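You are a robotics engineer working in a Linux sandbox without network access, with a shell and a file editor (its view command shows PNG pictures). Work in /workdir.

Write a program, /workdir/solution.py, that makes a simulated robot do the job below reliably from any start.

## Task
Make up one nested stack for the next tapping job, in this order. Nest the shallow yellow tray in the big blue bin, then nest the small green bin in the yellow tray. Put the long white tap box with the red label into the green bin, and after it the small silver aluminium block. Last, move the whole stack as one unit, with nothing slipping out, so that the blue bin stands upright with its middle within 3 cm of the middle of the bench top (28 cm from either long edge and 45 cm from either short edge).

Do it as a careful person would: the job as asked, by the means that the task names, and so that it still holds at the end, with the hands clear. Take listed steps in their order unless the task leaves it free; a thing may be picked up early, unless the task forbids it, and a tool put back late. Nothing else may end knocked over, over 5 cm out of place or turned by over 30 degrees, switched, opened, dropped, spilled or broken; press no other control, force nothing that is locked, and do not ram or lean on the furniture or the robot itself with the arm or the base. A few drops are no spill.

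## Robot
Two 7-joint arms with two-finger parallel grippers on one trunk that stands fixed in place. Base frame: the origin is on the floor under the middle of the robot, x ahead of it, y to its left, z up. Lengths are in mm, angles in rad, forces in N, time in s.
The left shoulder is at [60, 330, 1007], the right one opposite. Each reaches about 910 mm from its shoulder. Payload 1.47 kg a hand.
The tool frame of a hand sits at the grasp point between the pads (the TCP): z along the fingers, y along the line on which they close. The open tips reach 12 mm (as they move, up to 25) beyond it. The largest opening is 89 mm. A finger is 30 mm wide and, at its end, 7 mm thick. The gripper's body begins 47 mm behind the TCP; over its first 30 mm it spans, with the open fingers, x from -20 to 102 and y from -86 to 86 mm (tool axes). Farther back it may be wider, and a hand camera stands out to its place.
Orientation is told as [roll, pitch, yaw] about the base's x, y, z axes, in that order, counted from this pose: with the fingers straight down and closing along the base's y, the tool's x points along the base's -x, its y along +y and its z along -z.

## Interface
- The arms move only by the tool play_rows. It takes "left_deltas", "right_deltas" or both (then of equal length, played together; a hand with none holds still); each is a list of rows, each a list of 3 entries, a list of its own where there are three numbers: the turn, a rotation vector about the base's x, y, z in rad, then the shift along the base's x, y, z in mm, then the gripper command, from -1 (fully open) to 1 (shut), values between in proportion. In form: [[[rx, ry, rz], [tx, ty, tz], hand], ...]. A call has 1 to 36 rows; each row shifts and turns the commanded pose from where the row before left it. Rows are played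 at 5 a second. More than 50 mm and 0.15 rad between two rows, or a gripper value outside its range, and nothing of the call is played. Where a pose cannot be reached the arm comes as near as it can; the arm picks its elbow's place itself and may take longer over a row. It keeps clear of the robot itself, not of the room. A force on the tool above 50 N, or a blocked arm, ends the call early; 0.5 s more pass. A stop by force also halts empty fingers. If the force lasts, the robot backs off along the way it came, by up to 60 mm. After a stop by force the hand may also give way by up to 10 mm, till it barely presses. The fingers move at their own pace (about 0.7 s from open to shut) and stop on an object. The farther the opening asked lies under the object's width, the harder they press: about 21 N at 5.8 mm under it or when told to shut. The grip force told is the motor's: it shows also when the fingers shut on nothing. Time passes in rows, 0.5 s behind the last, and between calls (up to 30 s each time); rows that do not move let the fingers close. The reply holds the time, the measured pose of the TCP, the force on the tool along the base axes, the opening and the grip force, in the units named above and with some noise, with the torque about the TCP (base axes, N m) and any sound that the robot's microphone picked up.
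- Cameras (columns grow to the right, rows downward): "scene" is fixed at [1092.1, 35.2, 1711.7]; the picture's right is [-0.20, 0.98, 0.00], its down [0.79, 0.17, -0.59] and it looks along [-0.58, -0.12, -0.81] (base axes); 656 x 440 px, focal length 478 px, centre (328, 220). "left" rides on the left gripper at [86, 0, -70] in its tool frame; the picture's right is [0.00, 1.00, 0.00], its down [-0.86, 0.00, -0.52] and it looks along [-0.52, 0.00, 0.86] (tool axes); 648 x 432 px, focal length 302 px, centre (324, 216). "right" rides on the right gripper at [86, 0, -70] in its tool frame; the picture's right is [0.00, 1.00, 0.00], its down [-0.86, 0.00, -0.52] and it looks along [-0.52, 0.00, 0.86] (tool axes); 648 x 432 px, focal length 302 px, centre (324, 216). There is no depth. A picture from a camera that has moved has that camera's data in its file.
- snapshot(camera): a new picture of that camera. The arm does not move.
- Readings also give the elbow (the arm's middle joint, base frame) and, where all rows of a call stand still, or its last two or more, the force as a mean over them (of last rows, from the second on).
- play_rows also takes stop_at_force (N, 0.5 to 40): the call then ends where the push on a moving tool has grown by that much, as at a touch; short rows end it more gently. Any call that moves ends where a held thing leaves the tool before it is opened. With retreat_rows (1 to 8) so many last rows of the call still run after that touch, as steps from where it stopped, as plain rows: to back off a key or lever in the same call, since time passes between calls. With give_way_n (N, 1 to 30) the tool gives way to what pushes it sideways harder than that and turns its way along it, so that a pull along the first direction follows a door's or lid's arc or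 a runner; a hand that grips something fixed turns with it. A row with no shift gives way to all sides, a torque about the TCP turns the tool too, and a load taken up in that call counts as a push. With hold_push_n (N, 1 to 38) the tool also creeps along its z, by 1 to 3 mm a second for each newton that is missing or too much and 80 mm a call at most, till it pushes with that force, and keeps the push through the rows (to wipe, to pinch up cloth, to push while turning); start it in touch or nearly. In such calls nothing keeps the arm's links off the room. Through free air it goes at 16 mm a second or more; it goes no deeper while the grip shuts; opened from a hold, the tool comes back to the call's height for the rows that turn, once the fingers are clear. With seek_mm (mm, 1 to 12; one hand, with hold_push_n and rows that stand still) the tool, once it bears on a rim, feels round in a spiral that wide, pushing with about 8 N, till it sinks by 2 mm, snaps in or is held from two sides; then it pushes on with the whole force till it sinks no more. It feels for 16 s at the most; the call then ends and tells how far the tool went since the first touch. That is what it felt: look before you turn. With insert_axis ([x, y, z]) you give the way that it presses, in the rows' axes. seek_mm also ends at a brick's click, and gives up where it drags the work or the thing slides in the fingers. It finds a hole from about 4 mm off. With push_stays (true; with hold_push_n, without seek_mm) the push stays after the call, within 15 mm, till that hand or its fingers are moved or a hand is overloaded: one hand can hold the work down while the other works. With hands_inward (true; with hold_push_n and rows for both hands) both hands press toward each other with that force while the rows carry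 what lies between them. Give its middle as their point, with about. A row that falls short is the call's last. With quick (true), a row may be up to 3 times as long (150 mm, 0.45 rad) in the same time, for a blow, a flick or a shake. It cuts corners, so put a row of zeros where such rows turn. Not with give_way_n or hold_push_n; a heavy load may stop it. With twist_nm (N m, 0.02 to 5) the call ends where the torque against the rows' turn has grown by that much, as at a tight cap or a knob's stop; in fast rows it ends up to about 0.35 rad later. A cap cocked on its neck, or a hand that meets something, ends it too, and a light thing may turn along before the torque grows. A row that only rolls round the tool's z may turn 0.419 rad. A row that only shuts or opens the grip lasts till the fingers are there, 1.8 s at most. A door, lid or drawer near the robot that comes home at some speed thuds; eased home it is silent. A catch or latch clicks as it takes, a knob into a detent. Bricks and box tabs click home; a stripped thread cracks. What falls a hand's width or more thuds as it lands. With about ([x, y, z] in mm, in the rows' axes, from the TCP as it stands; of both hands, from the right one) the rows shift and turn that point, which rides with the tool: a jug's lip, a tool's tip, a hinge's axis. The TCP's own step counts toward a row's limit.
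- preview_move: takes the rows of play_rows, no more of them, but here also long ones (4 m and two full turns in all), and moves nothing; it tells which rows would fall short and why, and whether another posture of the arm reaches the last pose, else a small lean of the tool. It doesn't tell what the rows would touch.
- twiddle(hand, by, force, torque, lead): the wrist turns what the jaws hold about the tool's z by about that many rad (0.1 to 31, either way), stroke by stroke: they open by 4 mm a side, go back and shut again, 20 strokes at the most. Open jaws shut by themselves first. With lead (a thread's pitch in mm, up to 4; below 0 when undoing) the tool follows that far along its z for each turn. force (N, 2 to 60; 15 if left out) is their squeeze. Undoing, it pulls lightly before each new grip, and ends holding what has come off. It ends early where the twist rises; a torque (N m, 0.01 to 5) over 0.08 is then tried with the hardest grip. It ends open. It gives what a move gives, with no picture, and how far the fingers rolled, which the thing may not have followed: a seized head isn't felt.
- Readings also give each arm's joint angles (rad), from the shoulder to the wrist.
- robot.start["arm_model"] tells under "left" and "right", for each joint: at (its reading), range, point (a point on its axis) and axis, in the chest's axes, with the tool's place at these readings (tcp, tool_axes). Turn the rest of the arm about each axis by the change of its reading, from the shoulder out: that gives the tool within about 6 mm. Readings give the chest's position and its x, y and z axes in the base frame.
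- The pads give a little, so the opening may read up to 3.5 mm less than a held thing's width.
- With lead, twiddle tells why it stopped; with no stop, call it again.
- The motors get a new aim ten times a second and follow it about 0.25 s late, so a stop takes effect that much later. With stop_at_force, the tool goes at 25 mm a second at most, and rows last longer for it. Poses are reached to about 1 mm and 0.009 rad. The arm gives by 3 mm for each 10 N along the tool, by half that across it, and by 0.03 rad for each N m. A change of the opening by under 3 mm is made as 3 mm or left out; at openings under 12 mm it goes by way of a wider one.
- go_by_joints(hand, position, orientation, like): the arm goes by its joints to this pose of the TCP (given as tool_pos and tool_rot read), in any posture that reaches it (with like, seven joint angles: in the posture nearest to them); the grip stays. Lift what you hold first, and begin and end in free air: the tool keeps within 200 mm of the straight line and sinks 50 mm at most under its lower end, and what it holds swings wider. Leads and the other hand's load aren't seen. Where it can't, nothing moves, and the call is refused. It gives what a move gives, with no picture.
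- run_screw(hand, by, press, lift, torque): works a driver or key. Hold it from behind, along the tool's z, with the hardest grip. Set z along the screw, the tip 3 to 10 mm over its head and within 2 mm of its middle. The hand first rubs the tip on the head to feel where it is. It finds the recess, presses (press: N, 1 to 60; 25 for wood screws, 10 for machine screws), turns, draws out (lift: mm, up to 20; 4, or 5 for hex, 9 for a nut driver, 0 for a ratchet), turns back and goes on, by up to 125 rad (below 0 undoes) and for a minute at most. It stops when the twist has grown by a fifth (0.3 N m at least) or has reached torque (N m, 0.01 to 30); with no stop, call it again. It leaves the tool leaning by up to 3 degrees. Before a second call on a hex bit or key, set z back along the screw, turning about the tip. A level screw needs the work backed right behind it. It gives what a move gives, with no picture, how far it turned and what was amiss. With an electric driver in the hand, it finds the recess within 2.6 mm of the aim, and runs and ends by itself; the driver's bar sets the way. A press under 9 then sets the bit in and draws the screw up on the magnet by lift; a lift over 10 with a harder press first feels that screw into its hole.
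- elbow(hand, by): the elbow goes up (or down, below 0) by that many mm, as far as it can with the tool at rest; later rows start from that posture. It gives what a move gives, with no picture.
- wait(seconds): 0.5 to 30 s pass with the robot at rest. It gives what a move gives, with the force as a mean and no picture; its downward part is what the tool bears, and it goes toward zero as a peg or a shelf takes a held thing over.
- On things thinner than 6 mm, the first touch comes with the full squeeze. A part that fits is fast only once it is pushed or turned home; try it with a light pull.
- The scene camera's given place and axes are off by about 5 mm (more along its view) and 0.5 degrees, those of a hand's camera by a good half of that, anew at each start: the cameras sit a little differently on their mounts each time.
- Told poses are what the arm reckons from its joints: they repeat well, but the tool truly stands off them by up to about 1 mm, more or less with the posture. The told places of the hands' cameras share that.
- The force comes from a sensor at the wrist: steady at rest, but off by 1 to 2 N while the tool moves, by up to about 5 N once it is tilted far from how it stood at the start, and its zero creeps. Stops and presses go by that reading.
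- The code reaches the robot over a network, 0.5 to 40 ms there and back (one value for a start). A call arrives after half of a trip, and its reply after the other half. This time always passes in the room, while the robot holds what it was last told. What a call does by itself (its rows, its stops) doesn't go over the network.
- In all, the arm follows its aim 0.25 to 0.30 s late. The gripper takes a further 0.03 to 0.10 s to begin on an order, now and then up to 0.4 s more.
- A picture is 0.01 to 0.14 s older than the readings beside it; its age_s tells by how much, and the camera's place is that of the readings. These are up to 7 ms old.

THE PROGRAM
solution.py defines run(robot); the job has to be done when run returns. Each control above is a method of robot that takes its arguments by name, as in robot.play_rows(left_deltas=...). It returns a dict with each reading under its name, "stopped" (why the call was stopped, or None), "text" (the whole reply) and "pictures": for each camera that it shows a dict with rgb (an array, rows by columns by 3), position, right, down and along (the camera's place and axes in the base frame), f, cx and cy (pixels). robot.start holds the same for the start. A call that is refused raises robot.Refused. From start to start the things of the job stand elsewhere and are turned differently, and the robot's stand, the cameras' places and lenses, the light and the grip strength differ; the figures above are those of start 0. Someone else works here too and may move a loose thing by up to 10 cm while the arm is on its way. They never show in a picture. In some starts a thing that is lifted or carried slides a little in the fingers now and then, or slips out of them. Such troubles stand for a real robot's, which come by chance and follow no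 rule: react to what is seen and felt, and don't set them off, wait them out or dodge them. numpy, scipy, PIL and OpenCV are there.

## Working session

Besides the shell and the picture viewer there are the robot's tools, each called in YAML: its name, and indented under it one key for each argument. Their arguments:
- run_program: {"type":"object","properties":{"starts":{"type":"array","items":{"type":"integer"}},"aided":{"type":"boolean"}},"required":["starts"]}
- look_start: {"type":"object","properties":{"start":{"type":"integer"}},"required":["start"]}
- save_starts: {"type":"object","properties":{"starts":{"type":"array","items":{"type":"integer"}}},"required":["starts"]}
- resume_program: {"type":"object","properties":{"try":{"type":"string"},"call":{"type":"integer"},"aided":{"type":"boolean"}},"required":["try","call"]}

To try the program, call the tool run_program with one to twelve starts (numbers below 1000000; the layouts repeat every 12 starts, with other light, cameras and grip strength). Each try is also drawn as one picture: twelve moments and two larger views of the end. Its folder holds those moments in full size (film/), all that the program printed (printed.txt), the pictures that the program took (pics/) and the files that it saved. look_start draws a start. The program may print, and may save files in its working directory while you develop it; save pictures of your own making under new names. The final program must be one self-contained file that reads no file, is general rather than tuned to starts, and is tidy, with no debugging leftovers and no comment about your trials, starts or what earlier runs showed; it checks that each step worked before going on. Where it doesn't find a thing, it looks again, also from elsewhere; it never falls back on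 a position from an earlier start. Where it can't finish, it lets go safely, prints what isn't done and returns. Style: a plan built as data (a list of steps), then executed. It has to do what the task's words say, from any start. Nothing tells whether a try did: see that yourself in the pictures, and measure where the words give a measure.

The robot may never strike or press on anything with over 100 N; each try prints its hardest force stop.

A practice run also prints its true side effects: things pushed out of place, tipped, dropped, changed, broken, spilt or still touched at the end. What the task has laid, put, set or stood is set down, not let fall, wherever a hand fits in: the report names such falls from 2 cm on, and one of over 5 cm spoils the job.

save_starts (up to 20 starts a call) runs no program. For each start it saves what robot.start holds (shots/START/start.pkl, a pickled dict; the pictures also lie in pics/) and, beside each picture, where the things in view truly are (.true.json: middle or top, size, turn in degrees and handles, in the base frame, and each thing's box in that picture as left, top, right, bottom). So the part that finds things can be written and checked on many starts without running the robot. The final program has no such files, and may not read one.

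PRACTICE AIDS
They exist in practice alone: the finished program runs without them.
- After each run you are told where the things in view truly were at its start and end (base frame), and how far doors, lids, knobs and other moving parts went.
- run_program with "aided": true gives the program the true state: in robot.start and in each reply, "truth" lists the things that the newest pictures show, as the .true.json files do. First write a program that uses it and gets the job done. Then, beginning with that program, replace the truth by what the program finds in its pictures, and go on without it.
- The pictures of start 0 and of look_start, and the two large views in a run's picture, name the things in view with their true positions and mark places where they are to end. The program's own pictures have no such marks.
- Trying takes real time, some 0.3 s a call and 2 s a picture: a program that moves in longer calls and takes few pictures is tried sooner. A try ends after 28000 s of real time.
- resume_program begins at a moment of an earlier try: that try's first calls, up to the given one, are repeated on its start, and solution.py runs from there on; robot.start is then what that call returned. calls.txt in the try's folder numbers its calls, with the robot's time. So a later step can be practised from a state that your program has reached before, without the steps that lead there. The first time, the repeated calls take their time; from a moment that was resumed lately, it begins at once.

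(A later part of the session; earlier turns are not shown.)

View /workdir/dev/a.png

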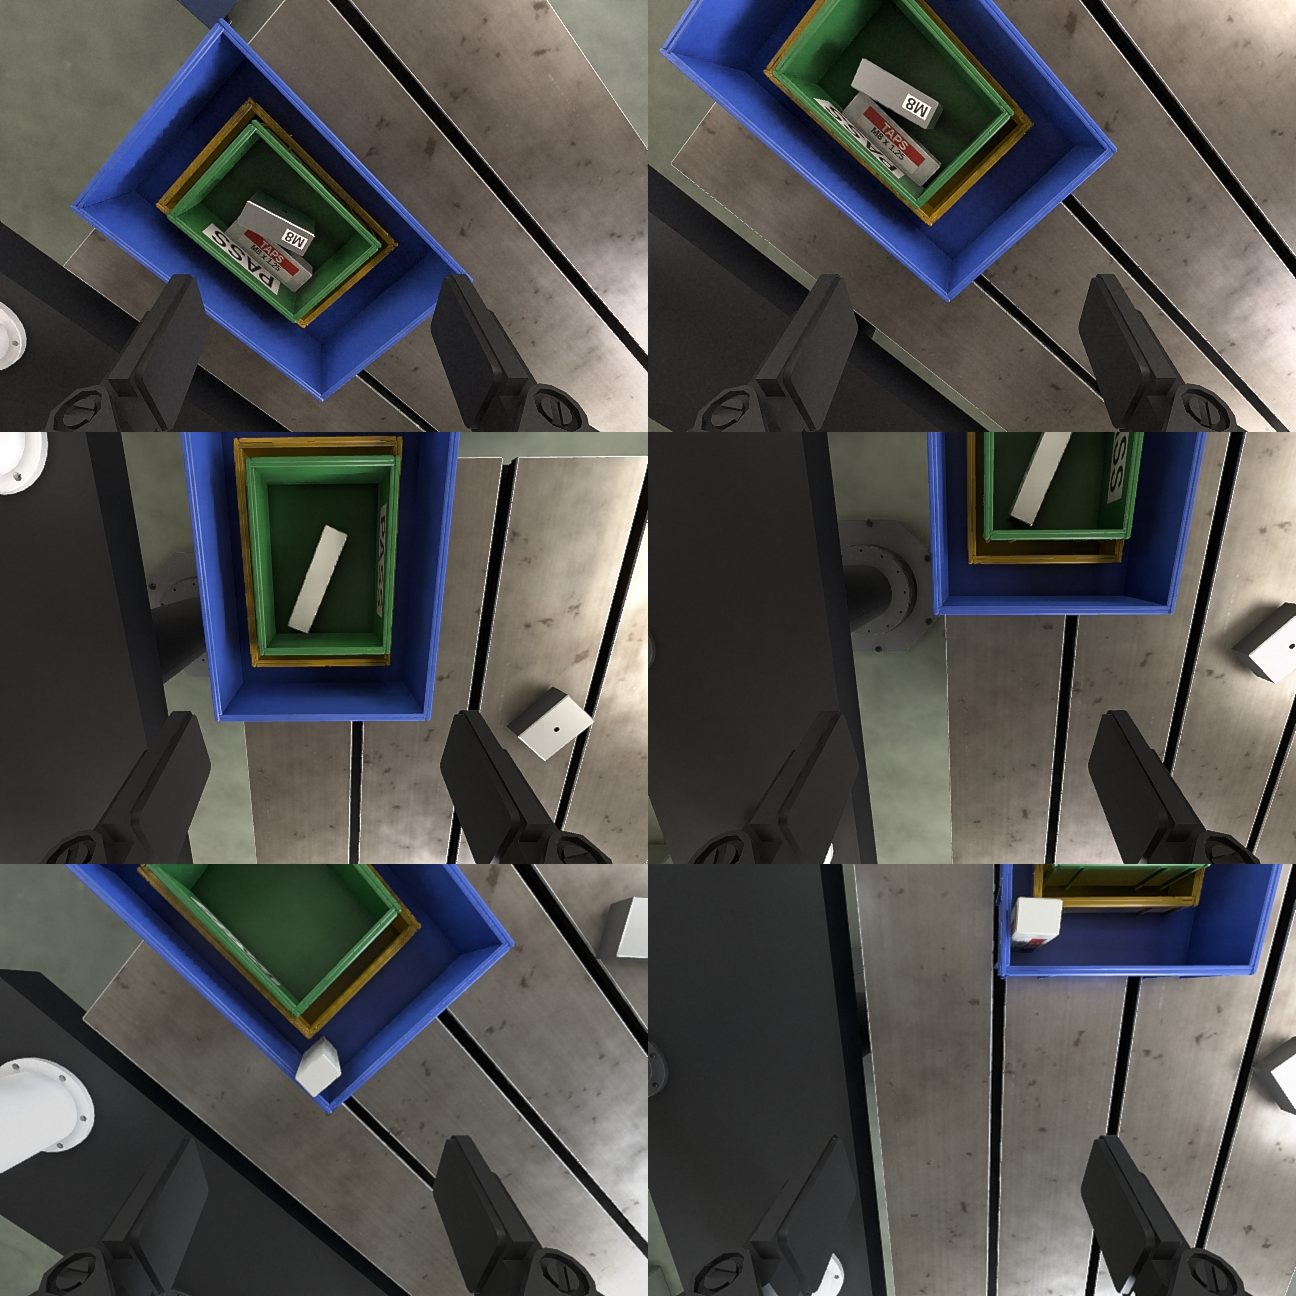

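```bash
cd /workdir; ls; ls dev src; wc -l src/*; cat dev/build.sh; cat src/e_job*
```

```text
__pycache__
dev
pics
runs
shots
solution.py
src
start0
dev:
a.png
b.png
base.py
build.sh
calib2.py
calib_truth.py
camerr.pkl
data.py
drop.py
m0.png
m1.png
mont.py
mounts.pkl
plantest.py
pr.sh
sets.py
show.py
sol_aided.py
t1.py
t10.py
t11.py
t12.py
t13.py
t14.py
t15.py
t15b.py
t16.py
t17.py
t18.py
t19.py
t2.py
t20.py
t3.py
t4.py
t5.py
t6.py
t7.py
t8.py
t9.py
tail.py
track.npy
truth_sight.py
vdata.py
vis.py

src:
a_geometry.py
b_arm.py
c_sight.py
c_vision.py
d_planner.py
e_job.py
  262 src/a_geometry.py
  107 src/b_arm.py
  235 src/c_sight.py
  260 src/c_vision.py
  207 src/d_planner.py
  360 src/e_job.py
 1431 total
#!/bin/sh
cd /workdir
cat src/a_geometry.py src/b_arm.py src/c_vision.py src/c_sight.py src/d_planner.py src/e_job.py > solution.py
for f in "$@"; do cat dev/$f.py >> solution.py; done
python -m pyflakes solution.py 2>/dev/null; python -m py_compile solution.py
# ---------------------------------------------------------------- the job

# Where the cameras go to look over the bench: (distance ahead, distance aside, height, the hand's lean).
SURVEYS = [
    [(400, 240, 470, 20), (650, 240, 470, 26)],
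    [(330, 130, 500, 20), (520, 330, 440, 26), (690, 130, 420, 30)],
]


class Job:
    """Carries out the plan: it works at the first step that is not seen to hold, until all do."""

    def __init__(self, robot):
        readings = dict(robot.start)
        self.arms = [Arm(robot, side, readings) for side in ("left", "right")]
        self.things = {name: Thing(name, **data) for name, data in THINGS.items()}
        self.bench = Thing("bench top", BENCH_SIZE)
        self.bench.pose = pose_of(BENCH_SOUGHT) @ turn("z", 90)
        self.sight = Sight(robot, self.arms, self.things, self.bench)
        self.planner = Planner(self.arms, self.things, self.bench)
        self.inspected = False

    # -- moving about

    def clear(self, arm):
        arm.rise(self.bench.top() + HOVER)

    def park(self, arm):
        spot = arm.shoulder + (220, 270 * arm.outward, 70)
        if np.linalg.norm(arm.pose[:3, 3] - spot) > 20:
            self.clear(arm)
            arm.move(pose_of(spot) @ turn("z", 180) @ FINGERS_DOWN)

    def use(self, arm):
        """Get the other arm out of this one's way."""
        for other in self.arms:
            if other is not arm:
                self.park(other)
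        self.clear(arm)

    def spread_arms(self):
        """Bring a hand that has reached across back to its own side, for work with both."""
        middle = np.mean([arm.shoulder[1] for arm in self.arms])
        for arm in self.arms:
            self.clear(arm)
            if arm.outward * (arm.pose[1, 3] - middle) < 0:
                self.park(arm)

    # -- finding things

    def view_from_above(self, point, offset=(0, 0), height=330):
        """Take a picture of a point with the hand that gets above it more easily."""
        target = np.array([point[0] + offset[0], point[1] + offset[1], self.bench.top()])
        options = []
        for arm, yaw, lean, back in itertools.product(self.arms, range(0, 360, 45), (0, 15, 30), (0, 60, 120, 200)):
            tool = turn("z", yaw) @ FINGERS_DOWN @ turn("y", lean)
            sight_line = tool[:3, :3] @ (-0.35, 0, 0.94)
            inward = (arm.shoulder - target) * (1, 1, 0)
            eye = target + height * sight_line / sight_line[2] + back * inward / np.linalg.norm(inward)
            tool = pose_of(eye) @ tool @ pose_of(-arm.mount[:3, 3])
            if arm.reaches(tool):
                effort = distance(arm.pose, tool) / 400 + degrees_between(arm.pose, tool) / 120
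                options.append((back / 20 + abs(lean - 20) / 15 + effort, arm, tool))
        if not options:
            raise Trouble("no hand can look there")
        _, arm, tool = min(options, key=lambda option: option[0])
        self.use(arm)
        arm.opening = FULL_OPENING
        arm.move(tool)
        return self.sight.look(arm)

    def find(self, thing, views=()):
        """Bring the thing's pose up to date, from the given pictures or new ones; else it counts as lost."""
        if views and thing.pose is not None and self.sight.confirms(views, thing, leeway=15):
            return
        if thing.pose is not None:
            views = [self.view_from_above(thing.pose[:3, 3])]
            self.sight.review(views)
            if self.sight.locate(thing, views, needed=SURE):
                return
            for offset in ((-70, 100), (-70, -100), (60, 0)):
                views = [views[-1], self.view_from_above(thing.pose[:3, 3], offset)]
                if self.sight.locate(thing, views, anyhow=True):
                    return
        thing.pose = thing.holder = None

    # -- taking and setting down

    def approach(self, thing, grasps):
        """Bring open hands to just above their grasps, checking on the way that all is as planned."""
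        for stage in ("hover", "near"):
            for arm, grasp in grasps.items():
                near = standoff(thing.pose @ grasp.approach, thing)
                arm.opening = grasp.opening
                arm.move(self.planner.hover(near) if stage == "hover" else near)
            if not self.sight.confirms([self.sight.look(arm) for arm in grasps], thing):
                raise Trouble(f"the {thing.name} is not where it was")
            if not all(self.planner.has_room(thing, grasp, clearance=1) for grasp in grasps.values()):
                raise Trouble(f"there is too little room beside the {thing.name}")
        for arm, grasp in grasps.items():
            arm.settle(standoff(thing.pose @ grasp.approach, thing))

    def take(self, thing, grasps):
        self.approach(thing, grasps)
        for arm, grasp in grasps.items():
            if arm.move(thing.pose @ grasp.approach, step=10, touch=6):
                raise Trouble(f"the fingers met something on their way to the {thing.name}")
        for arm, grasp in grasps.items():
            arm.grip(0)
            arm.held, arm.grasp = thing, grasp
            if not arm.has_hold() or arm.width > grasp.width + 6:
                arm.held = None
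                raise Trouble(f"the fingers did not shut on the {thing.name}")

    def lift(self, arm):
        """Raise the held thing until it passes over everything else."""
        thing = arm.held
        thing.pose, thing.holder = arm.pose @ inverse(arm.grasp.hold), None
        arm.move(self.planner.carried(thing, thing.pose) @ arm.grasp.hold, step=20)

    def lower(self, arm, place):
        """Let the held thing down onto its place, if it is over it; tells whether it got there before it touched."""
        goal, above = place @ arm.grasp.hold, self.planner.carried(arm.held, place) @ arm.grasp.hold
        if not is_near(arm.pose, above, 10, 5):
            return False
        arm.settle(above)
        if not arm.move(shift(z=-4) @ goal, step=10, touch=5):
            arm.move(shift(z=-18) @ goal, step=2, touch=4)
        return arm.pose[2, 3] < goal[2, 3] + 6

    def let_go(self, arms):
        for arm in arms:
            arm.held = None
            arm.grip(arm.width + RELEASE + 1)
        for arm in arms:
            arm.move(shift(z=30) @ arm.pose, step=10)
            self.clear(arm)

    def set_down(self, arm, place, container=None):
        """Bring the held thing over its place in the container or on the bench, look, and lower it there."""
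        thing, planner = arm.held, self.planner
        doubted = [container] if container else []
        for _ in range(4):
            if place is None:
                break
            arm.settle(planner.carried(thing, place) @ arm.grasp.hold, step=25)
            view = self.sight.look(arm)
            if not arm.has_hold():
                raise Trouble(f"the {thing.name} has left the fingers")
            thing.pose = self.sight.held_pose(arm, view)
            arm.grasp = arm.grasp._replace(hold=inverse(thing.pose) @ arm.pose)
            if not (self.sight.confirms([view], container, leeway=15) if container else self.sight.review([view])):
                raise Trouble(f"the {container.name} is not where it was", container)
            place = planner.place_for_held(arm, planner.places_in(thing, container) if container
                                           else planner.places_on_bench(thing, preferred=place))
            if place is not None and self.lower(arm, place):
                thing.pose, thing.holder = place, container
                self.let_go([arm])
                return
        raise Trouble(f"the {thing.name} cannot be set down as it is held", *doubted)

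    def carry(self, thing, transfer, container):
        """Take the thing and set it down: in the container, or without one at the transfer's place."""
        arm = transfer.arm
        self.use(arm)
        self.take(thing, {arm: transfer.grasp})
        if distance(thing.pose, self.sight.held_pose(arm, self.sight.look(arm))) > 20:
            arm.held = None
            raise Trouble(f"the {thing.name} moved as the fingers came")
        self.lift(arm)
        self.set_down(arm, transfer.place, container)
        self.find(thing, [self.sight.look(arm)])

    def recover(self, on_the_spot=False):
        """After trouble: set down what is still held, a single thing on a free spot, and get the hands clear."""
        for arm in self.arms:
            if arm.held:
                arm.grip(0)
                self.sight.relocate(arm.held, arm.pose @ inverse(arm.grasp.hold))
                arm.held = arm.held if arm.has_hold() else None
        holding = [arm for arm in self.arms if arm.held]
        if holding:
            arm, thing = holding[0], holding[0].held
            if on_the_spot or self.contents(thing):
                drop = thing.pose[2, 3] - thing.rise(thing.pose) - self.bench.top() + 3
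                play({each: line(each.pose, shift(z=-drop) @ each.pose, 8) for each in holding}, touch=6)
                self.sight.relocate(thing, arm.pose @ inverse(arm.grasp.hold))
            else:
                self.lift(arm)
                self.set_down(arm, self.planner.place_for_held(arm, self.planner.places_on_bench(thing)))
        self.let_go([arm for arm in self.arms if arm.opening == 0])
        for arm in self.arms:
            self.clear(arm)

    # -- what the steps check

    def contents(self, container):
        return [thing for thing in self.things.values() if thing.holder is container]

    def missing(self):
        return [thing for thing in self.things.values() if thing.pose is None]

    def off_centre(self, stack):
        return (self.bench.pose[:3, 3] - stack.pose[:3, 3]) * (1, 1, 0)

    def all_found(self):
        return not self.missing()

    def is_in(self, thing, container):
        """A thing is to lie flat on the bin's floor, unless it is inside and cannot be taken again."""
        if thing.lies_in(container) or not thing.is_inside(container):
            return thing.lies_in(container)
        if thing.wall:
            return bool(self.contents(thing))
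        return not self.planner.transfer(thing, self.planner.places_in(thing, container))

    def leaves_room(self, thing, container, newcomer):
        across = thing.hull(inverse(container.pose) @ thing.pose).corners()[0][:, 1]
        free = container.half[1] - container.wall + max(across.min(), -across.max())
        return newcomer.is_inside(container) or free > 2 * newcomer.half[1] + 19

    def is_centred(self, stack):
        return np.linalg.norm(self.off_centre(stack)) < 12

    def is_inspected(self, _stack):
        return self.inspected

    # -- what the steps do

    def survey(self):
        """Look over the whole bench with both hands, until it and all the things are found."""
        for stations in SURVEYS:
            self.spread_arms()
            views = []
            for (ahead, aside, height, lean), arm in itertools.product(stations, self.arms):
                eye = (ahead, self.bench.pose[1, 3] + aside * arm.outward, self.bench.top() + height)
                arm.opening = FULL_OPENING
                arm.move(pose_of(eye) @ turn("z", 180) @ FINGERS_DOWN @ turn("y", lean) @ pose_of(-arm.mount[:3, 3]))
                views.append(self.sight.look(arm))
            for arm in self.arms:
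                self.sight.calibrate(arm, views)
            if self.sight.locate_bench(views):
                self.sight.review(views, *self.missing())
                for thing in self.missing():
                    self.sight.locate(thing, views, anyhow=True)
            if self.all_found():
                return
        raise Trouble("not found: " + ", ".join(thing.name for thing in self.missing()))

    def put(self, thing, container):
        """Move the thing into the bin, or first to a free spot on the bench if no one grasp serves."""
        places = self.planner.places_in(thing, container)
        direct = self.planner.transfer(thing, places)
        transfer = direct or self.planner.by_way_of_bench(thing, places)
        if not transfer:
            raise Trouble(f"no grasp brings the {thing.name} into the {container.name}", container)
        self.carry(thing, transfer, container if direct else None)

    def make_room(self, thing, container, _newcomer):
        """Slide the thing against the nearer long wall of its bin."""
        push = self.planner.push_to_wall(thing, container)
        if not push:
            raise Trouble(f"no hand gets beside the {thing.name}")
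        arm, start, end = push
        self.use(arm)
        arm.opening = PUSH_OPENING
        arm.settle(self.planner.hover(start))
        planned = container.pose
        if not self.sight.confirms([self.sight.look(arm)], container):
            raise Trouble(f"the {container.name} is not where it was", container)
        start, end = (container.pose @ inverse(planned) @ pose for pose in (start, end))
        arm.settle(at_height(start, container.top() + 45))
        if arm.move(start, step=10, touch=5):
            raise Trouble(f"the fingers met something beside the {thing.name}")
        arm.move(end, step=4, touch=8)
        local = inverse(container.pose) @ thing.pose
        at_wall = np.sign(local[1, 3]) * (container.half[1] - container.wall - thing.half[1] - 0.5)
        thing.pose = container.pose @ shift(local[0, 3], at_wall, local[2, 3])
        arm.move(line(end, start, step=6)[0])
        self.clear(arm)
        arm.grip(FULL_OPENING)
        self.find(thing, [self.sight.look(arm)])

    def centre(self, stack):
        """Carry the stack just off the bench to its middle; if only one hand reaches, slide it there."""
        grasps = self.planner.stack_grasps(stack, pose_of(self.off_centre(stack)) @ stack.pose)
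        if not grasps:
            raise Trouble(f"no hand reaches the {stack.name}")
        if len(grasps) == 2:
            self.spread_arms()
        else:
            self.use(*grasps)
        self.take(stack, grasps)
        offset = self.off_centre(stack)
        ways = [(12 * UP, 4, None), (offset, 15, None), (-13 * UP, 3, 8)] if len(grasps) == 2 else [(offset, 8, None)]
        for way, step, touch in ways:
            play({arm: line(arm.pose, pose_of(way) @ arm.pose, step) for arm in grasps}, touch)
        self.sight.relocate(stack, pose_of(offset) @ stack.pose)
        self.let_go(grasps)
        self.find(stack, [self.sight.look(arm) for arm in grasps])

    def inspect(self, stack):
        """Look into the stack from above for every thing, save a bin that is hidden between two others."""
        views = [self.view_from_above(stack.pose[:3, 3])]
        for thing in self.things.values():
            if not (thing.holder and any(other.wall for other in self.contents(thing))):
                self.find(thing, views)
        self.inspected = True

    # -- carrying out the plan

    def things_of(self, step):
        return [self.things[name] for name in step.things]

    def undone(self):
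        """The steps that are not seen to hold, in their order."""
        for step in PLAN:
            things = self.things_of(step)
            if any(thing.pose is None for thing in things) or not getattr(self, step.check)(*things):
                yield step

    def regroup(self, doubted):
        """Get the hands empty and clear, and look for the doubted things again; tells whether that went."""
        for on_the_spot in (False, False, True, True):
            try:
                self.recover(on_the_spot)
                for thing in doubted:
                    self.find(thing)
                return True
            except Trouble as trouble:
                print(f"While getting clear: {trouble}")
        return False

    def work(self):
        tries = Counter()
        while (step := next(self.undone(), None)) and tries[step] < ATTEMPTS:
            tries[step] += 1
            self.inspected = False
            try:
                getattr(self, step.action)(*self.things_of(step))
            except Trouble as trouble:
                print(f"While trying to {step.goal}: {trouble}")
                if not self.regroup([*trouble.doubted, *self.things_of(step)[:1]]):
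                    return

    def retire(self):
        try:
            self.recover(on_the_spot=True)
            for arm in self.arms:
                self.park(arm)
        except Trouble as trouble:
            print(f"While getting clear: {trouble}")


def run(robot):
    job = Job(robot)
    job.work()
    job.retire()
    undone = [step.goal for step in job.undone()]
    print("Not done: " + "; ".join(undone) if undone else "The stack is made up and stands in the middle of the bench.")
```

```bash
cd /workdir; cat src/a_geometry.py src/b_arm.py
```

```text
"""Nest the tray, the green bin, the tap box and the block in the blue bin, then centre the stack.

Things are found by fitting boxes of known size to the hand cameras' pictures. Every grasp is
chosen by its reach and clearance, and every step is checked by eye before the next one begins.
Lengths are in mm; a pose is a 4 x 4 matrix in the base frame; a thing's origin is its middle.
"""
import itertools
from collections import Counter, namedtuple
from functools import lru_cache

import cv2
import numpy as np
from scipy.spatial.transform import Rotation

# A step names the Job's method that works at it, the one that tells whether it holds, and their things.
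Step = namedtuple("Step", "goal action check things")
PLAN = [
    Step("find the bench and the things", "survey", "all_found", ()),
    Step("nest the yellow tray in the blue bin", "put", "is_in", ("yellow tray", "blue bin")),
    Step("nest the green bin in the yellow tray", "put", "is_in", ("green bin", "yellow tray")),
    Step("put the tap box into the green bin", "put", "is_in", ("tap box", "green bin")),
    Step("make room beside the tap box", "make_room", "leaves_room", ("tap box", "green bin", "aluminium block")),
    Step("put the block into the green bin", "put", "is_in", ("aluminium block", "green bin")),
    Step("move the stack to the middle of the bench", "centre", "is_centred", ("blue bin",)),
    Step("look the stack over", "inspect", "is_inspected", ("blue bin",)),
]

# Length, width and height; for open bins the thickness of walls and floor; the mark to look for.
THINGS = {
    "blue bin": {"size": (292, 192, 80), "wall": 3, "mark": "blue"},
    "yellow tray": {"size": (192, 132, 40), "wall": 3, "mark": "yellow"},
    "green bin": {"size": (152, 112, 60), "wall": 3, "mark": "green"},
    "tap box": {"size": (100, 30, 22), "mark": "red"},
    "aluminium block": {"size": (70, 50, 25), "mark": "hole"},
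}
BENCH_SIZE = (900, 560, 40)
SLOTS, SLOT_WIDTH = (-140, 0, 140), 12      # the dark slots that run along the bench top
BENCH_SOUGHT = (550, -100, 755)             # the middle of the space in which the bench top is sought
FULL_OPENING = 88.9
HOVER = 165.0       # height of a travelling hand over the bench
HEADROOM = 18.0     # kept under a carried thing
CLEARANCE = 3.5     # kept between the hand and what it is not to touch
ATTEMPTS = 7        # tries at one step

UP = np.array([0.0, 0.0, 1.0])
FINGERS_DOWN = np.diag([-1.0, 1.0, -1.0, 1.0])


class Trouble(Exception):
    """Something went otherwise than planned; the doubted things are to be looked for again."""

    def __init__(self, message, *doubted):
        super().__init__(message)
        self.doubted = doubted


# ---------------------------------------------------------------- geometry

def pose_of(position=(0, 0, 0), rotation=None):
    pose = np.eye(4)
    pose[:3, 3] = position
    if rotation is not None:
        pose[:3, :3] = rotation
    return pose


def shift(x=0.0, y=0.0, z=0.0):
    return pose_of((x, y, z))


def turn(axis, degrees):
    i, j = {"x": (1, 2), "y": (2, 0), "z": (0, 1)}[axis]
    pose = np.eye(4)
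    pose[i, i] = pose[j, j] = np.cos(np.radians(degrees))
    pose[j, i] = np.sin(np.radians(degrees))
    pose[i, j] = -pose[j, i]
    return pose


def at_height(pose, z):
    return shift(z=z - pose[2, 3]) @ pose


def inverse(pose):
    return pose_of(-pose[:3, 3] @ pose[:3, :3], pose[:3, :3].T)


def transform(pose, points):
    return points @ pose[:3, :3].T + pose[:3, 3]


def spin(vector):
    return Rotation.from_rotvec(vector).as_matrix()


def rotation_between(a, b):
    return Rotation.from_matrix(b[:3, :3] @ a[:3, :3].T).as_rotvec()


def distance(a, b):
    return np.linalg.norm(a[:3, 3] - b[:3, 3])


def degrees_between(a, b):
    return np.degrees(np.linalg.norm(rotation_between(a, b)))


def is_near(a, b, mm, degrees):
    return distance(a, b) < mm and degrees_between(a, b) < degrees


def heading(pose):
    return np.degrees(np.arctan2(pose[1, 0], pose[0, 0]))


def wrap(angle):
    return (angle + np.pi) % (2 * np.pi) - np.pi


def line(start, goal, step=40.0, axis=UP, extra_turns=0):
    """Poses from start to goal, evenly spaced; the turn about the axis may go the long way round."""
    x, y, z, w = Rotation.from_rotvec(rotation_between(start, goal)).as_quat()
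    twist = wrap(2 * np.arctan2(np.dot((x, y, z), axis), w)) + 2 * np.pi * extra_turns
    swing = rotation_between(pose_of(rotation=spin(twist * axis)) @ start, goal)
    count = int(max(1, np.ceil(distance(start, goal) / step),
                    np.ceil(np.hypot(twist, np.linalg.norm(swing)) / 0.12)))
    share = np.linspace(0, 1, count + 1)[1:, None]
    poses = np.tile(np.eye(4), (count, 1, 1))
    poses[:, :3, :3] = spin(share * swing) @ spin(share * twist * axis) @ start[:3, :3]
    poses[:, :3, 3] = start[:3, 3] + share * (goal[:3, 3] - start[:3, 3])
    return list(poses)


def span(reach, step):
    return np.arange(-reach, reach + step / 2, step)


def variations(pose, pivot=None, x=(0,), y=(0,), z=(0,), roll=(0,), pitch=(0,), yaw=(0,)):
    """The pose shifted and turned (degrees) by every combination of these, in the pivot's axes."""
    pivot = pose_of(pose[:3, 3]) if pivot is None else pivot
    shifts, turns = (np.array(list(itertools.product(*ranges))) for ranges in ((x, y, z), (yaw, roll, pitch)))
    changes = np.tile(np.eye(4), (len(shifts), len(turns), 1, 1))
    changes[..., :3, :3] = Rotation.from_euler("zxy", turns, degrees=True).as_matrix()
    changes[..., :3, 3] = shifts[:, None]
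    return pivot @ changes.reshape(-1, 4, 4) @ (inverse(pivot) @ pose)


class Boxes(namedtuple("Boxes", "poses halves")):
    """A set of oriented boxes."""

    SIGNS = np.array(list(itertools.product((-1.0, 1.0), repeat=3)))

    @classmethod
    def spanning(cls, ranges):
        ranges = np.array(ranges, float)
        return cls(np.array([pose_of(middle) for middle in ranges.mean(axis=2)]),
                   np.abs(ranges[..., 1] - ranges[..., 0]) / 2)

    @classmethod
    def union(cls, sets):
        return cls(*(np.concatenate(parts) for parts in zip(*sets)))

    def placed(self, pose):
        return Boxes(pose @ self.poses, self.halves)

    def corners(self):
        local = self.SIGNS * self.halves[:, None]
        return local @ self.poses[:, :3, :3].swapaxes(1, 2) + self.poses[:, None, :3, 3]

    def gap(self, other):
        """The least separation from the other set, below zero where they overlap."""
        a, b = np.broadcast_arrays(self.poses[:, None, :3, :3].swapaxes(2, 3),
                                   other.poses[None, :, :3, :3].swapaxes(2, 3))
        crossed = np.cross(a[:, :, :, None], b[:, :, None, :]).reshape(*a.shape[:2], 9, 3)
        axes = np.concatenate([a, b, crossed], axis=2)
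        length = np.linalg.norm(axes, axis=3)
        offset = other.poses[None, :, :3, 3] - self.poses[:, None, :3, 3]
        apart = (np.abs(axes @ offset[..., None])
                 - np.abs(axes @ a.swapaxes(2, 3)) @ self.halves[:, None, :, None]
                 - np.abs(axes @ b.swapaxes(2, 3)) @ other.halves[None, :, :, None])[..., 0]
        return np.where(length > 1e-3, apart / np.maximum(length, 1e-3), -np.inf).max(axis=2).min()


def tip_depth(opening):
    """How far the fingertips reach beyond the TCP; they swing on links 55 mm long."""
    return np.sqrt(55.0 ** 2 - (opening / 2 - 9.0) ** 2) - 30.3


@lru_cache(maxsize=64)
def hand_boxes(opening):
    """The gripper in its tool frame: two fingers with their links, the palm and the camera."""
    pad, tip = opening / 2, tip_depth(opening)
    root = np.array([pad + 14, tip - 42])
    knuckle = np.array([np.interp(opening, (0, 40, 89), values) for values in ((51, 70, 87), (-38, -48, -69))])
    y, z = knuckle - root
    link = Boxes.spanning([((-13, 13), (0, np.hypot(y, z)), (-14, 0))])
    finger = Boxes.union([Boxes.spanning([((-15, 15), (pad, pad + 7), (tip - 12, tip)),
                                          ((-15, 15), (pad, pad + 12.5), (tip - 55, tip - 12)),
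                                          ((-8, 8), (35, knuckle[0]), (-95, knuckle[1]))]),
                          link.placed(shift(0, *root) @ turn("x", np.degrees(np.arctan2(z, y))))])
    body = Boxes.spanning([((-32, 32), (-52, 52), (-85, -47)),
                           ((-60, 45), (-52, 52), (-260, -85)),
                           ((45, 112), (-15, 15), (-130, -67))])
    return Boxes.union([finger, finger.placed(turn("z", 180)), body])


class Thing:
    """A box or an open bin of known size, where it is believed to be, and the bin that holds it."""

    def __init__(self, name, size, wall=0, mark=None):
        self.name, self.wall, self.mark = name, wall, mark
        self.half = np.array(size) / 2
        self.pose = None
        self.holder = None

    def hull(self, pose):
        return Boxes(pose[None], self.half[None])

    def boxes(self):
        """The solid parts, where they now are."""
        if not self.wall:
            return self.hull(self.pose)
        (x, y, z), wall = self.half, self.wall
        return Boxes.spanning([((-x, x), (-y, y), (-z, wall - z))]
                              + [((side * x, side * (x - wall)), (-y, y), (-z, z)) for side in (-1, 1)]
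                              + [((-x, x), (side * y, side * (y - wall)), (-z, z)) for side in (-1, 1)]
                              ).placed(self.pose)

    def face_up(self, pose):
        """Rename a box's axes so that z points up and x is the longer of the others; gives the pose in them."""
        up = np.argmax(np.abs(pose[2, :3]))
        z = np.eye(3)[up] * np.sign(pose[2, up])
        x = np.eye(3)[np.argmax(self.half * (z == 0))]
        axes = np.column_stack([x, np.cross(z, x), z])
        self.half = self.half @ np.abs(axes)
        return pose @ pose_of(rotation=axes)

    def rise(self, pose):
        """The height of the middle over the lowest corner."""
        return np.abs(pose[..., 2, :3]) @ self.half

    def top(self):
        return self.pose[2, 3] + self.rise(self.pose)

    def floor(self):
        return self.pose[2, 3] - self.half[2] + self.wall

    def tilt(self):
        return np.degrees(np.arccos(min(1.0, self.pose[2, 2])))

    def covers(self, points, margin=0.0):
        return np.all(np.abs(transform(inverse(self.pose), points)[..., :2]) < self.half[:2] + margin, axis=-1)

    def is_inside(self, other):
        """Whether this is within the other's walls, with its middle between the floor and the rim."""
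        return other.covers(self.hull(self.pose).corners()[0], 3).all() and other.floor() < self.pose[2, 3] < other.top()

    def lies_in(self, other):
        """Whether this rests flat on the other's floor."""
        return self.is_inside(other) and self.tilt() < 4 and abs(self.pose[2, 3] - self.half[2] - other.floor()) < 5


# ---------------------------------------------------------------- arms

class Arm:
    """One arm: what it can reach, and its moves."""

    def __init__(self, robot, side, readings):
        self.robot, self.side, self.readings = robot, side, readings
        self.outward = 1 if side == "left" else -1
        self.opening = FULL_OPENING
        self.held = None
        self.grasp = None
        camera = robot.start["pictures"][side]
        axes = Rotation.from_matrix(np.column_stack([camera[axis] for axis in ("right", "down", "along")]))
        self.mount = inverse(self.pose) @ pose_of(camera["position"], axes.as_matrix())
        model = robot.start["arm_model"][side]
        joints, along = np.array(model["point"]), np.array(model["tool_axes"])[:, 2]
        self.shoulder = np.array(readings["chest position"]) + joints[0]
        self.span = np.linalg.norm(joints[3] - joints[1]) + np.linalg.norm(joints[4] - joints[3])
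        self.hand_length = (model["tcp"] - joints[5]) @ along
        self.wrist_offset = np.linalg.norm(np.cross(model["tcp"] - joints[5], along))

    @property
    def pose(self):
        rotation = Rotation.from_euler("xyz", self.readings[self.side + "_tool_rot"]).as_matrix()
        return pose_of(self.readings[self.side + "_tool_pos"], rotation) @ FINGERS_DOWN

    @property
    def width(self):
        return self.readings[self.side + "_grip_width"]

    def has_hold(self):
        """Whether the shut fingers stand as far apart as the grasped part is thick."""
        return self.width > max(self.grasp.width - 4.5, 1.2)

    def posture(self, poses):
        """For each pose: the length left before the arm is straight, and the wrist's roll (0 to 2 pi)."""
        poses = np.reshape(poses, (-1, 4, 4))
        local = np.einsum("nji,nj->ni", poses[:, :3, :3], self.shoulder - poses[:, :3, 3])
        stretch = np.hypot(np.hypot(local[:, 0], local[:, 1]) - self.wrist_offset, local[:, 2] + self.hand_length)
        return self.span - stretch, np.arctan2(local[:, 1], local[:, 0]) % (2 * np.pi)

    def reaches(self, poses, caution=1.0):
        slack, roll = self.posture(poses)
        radius = np.linalg.norm(np.reshape(poses, (-1, 4, 4))[:, :2, 3] - self.shoulder[:2], axis=1)
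        return (14 * caution < slack.min() and slack.max() < self.span - 170 and radius.min() > 260
                and np.abs(np.unwrap(roll) - np.pi).max() < np.pi - 0.3 * caution)

    def route(self, start, goal, step, axis, roll=None):
        """The line to the goal that turns the way round which the wrist's last joint allows."""
        def roll_at_end(path):
            rolls = np.unwrap(self.posture([start] + path)[1])
            return rolls[-1] + (0 if roll is None else 2 * np.pi * np.round((roll - rolls[0]) / (2 * np.pi)))
        return min((line(start, goal, step, axis, turns) for turns in (0, -1, 1)),
                   key=lambda path: abs(roll_at_end(path) - np.pi))

    def rows(self, path):
        command = float(np.clip(1 - 2 * self.opening / FULL_OPENING, -1, 1))
        return [[rotation_between(a, b).tolist(), (b[:3, 3] - a[:3, 3]).tolist(), command]
                for a, b in zip([self.pose] + path, path)]

    def move(self, goal, step=40.0, touch=None):
        """Go straight to the goal, keeping a held thing level. Tells whether a touch ended the move."""
        roll = np.pi + self.outward * self.readings[self.side + "_joint angles"][6]
        axis = UP if self.held else self.pose[:3, 2]
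        return play({self: self.route(self.pose, goal, step, axis, roll)}, touch)

    def settle(self, goal, step=40.0):
        """Move, and take out what the arm has fallen short by."""
        self.move(goal, step)
        if not is_near(self.pose, goal, 0.8, 0.4):
            self.move(goal)

    def rise(self, z):
        """Go straight up to this height, drawing in toward the shoulder if the reach asks for it."""
        if self.pose[2, 3] > z - 3:
            return
        inward = (self.shoulder - self.pose[:3, 3]) * (1, 1, 0)
        inward /= np.linalg.norm(inward)
        goals = [pose_of(back * inward) @ at_height(self.pose, z) for back in range(0, 100, 10)]
        self.move(next((goal for goal in goals if self.posture(goal)[0][0] > 6), goals[-1]), step=30)

    def grip(self, opening):
        self.opening = opening
        play({self: [self.pose]})


def play(paths, touch=None):
    """Play equally long paths on one or both arms. Tells whether a touch of this force ended them."""
    lead = next(iter(paths))
    rows = {arm.side + "_deltas": arm.rows(path) for arm, path in paths.items()}
    options = {"stop_at_force": touch} if touch else {}
    for first in range(0, len(paths[lead]), 36):
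        try:
            reply = lead.robot.play_rows(**{key: part[first:first + 36] for key, part in rows.items()}, **options)
        except lead.robot.Refused as refusal:
            raise Trouble(f"a move was refused: {refusal}") from refusal
        lead.readings.update(reply)
        if reply["stopped"]:
            if touch and "as much as was asked" in reply["stopped"]:
                return True
            raise Trouble(reply["stopped"])
    for arm, path in paths.items():
        if distance(arm.pose, path[-1]) > 12:
            raise Trouble(f"the {arm.side} hand fell short")
    return False
```

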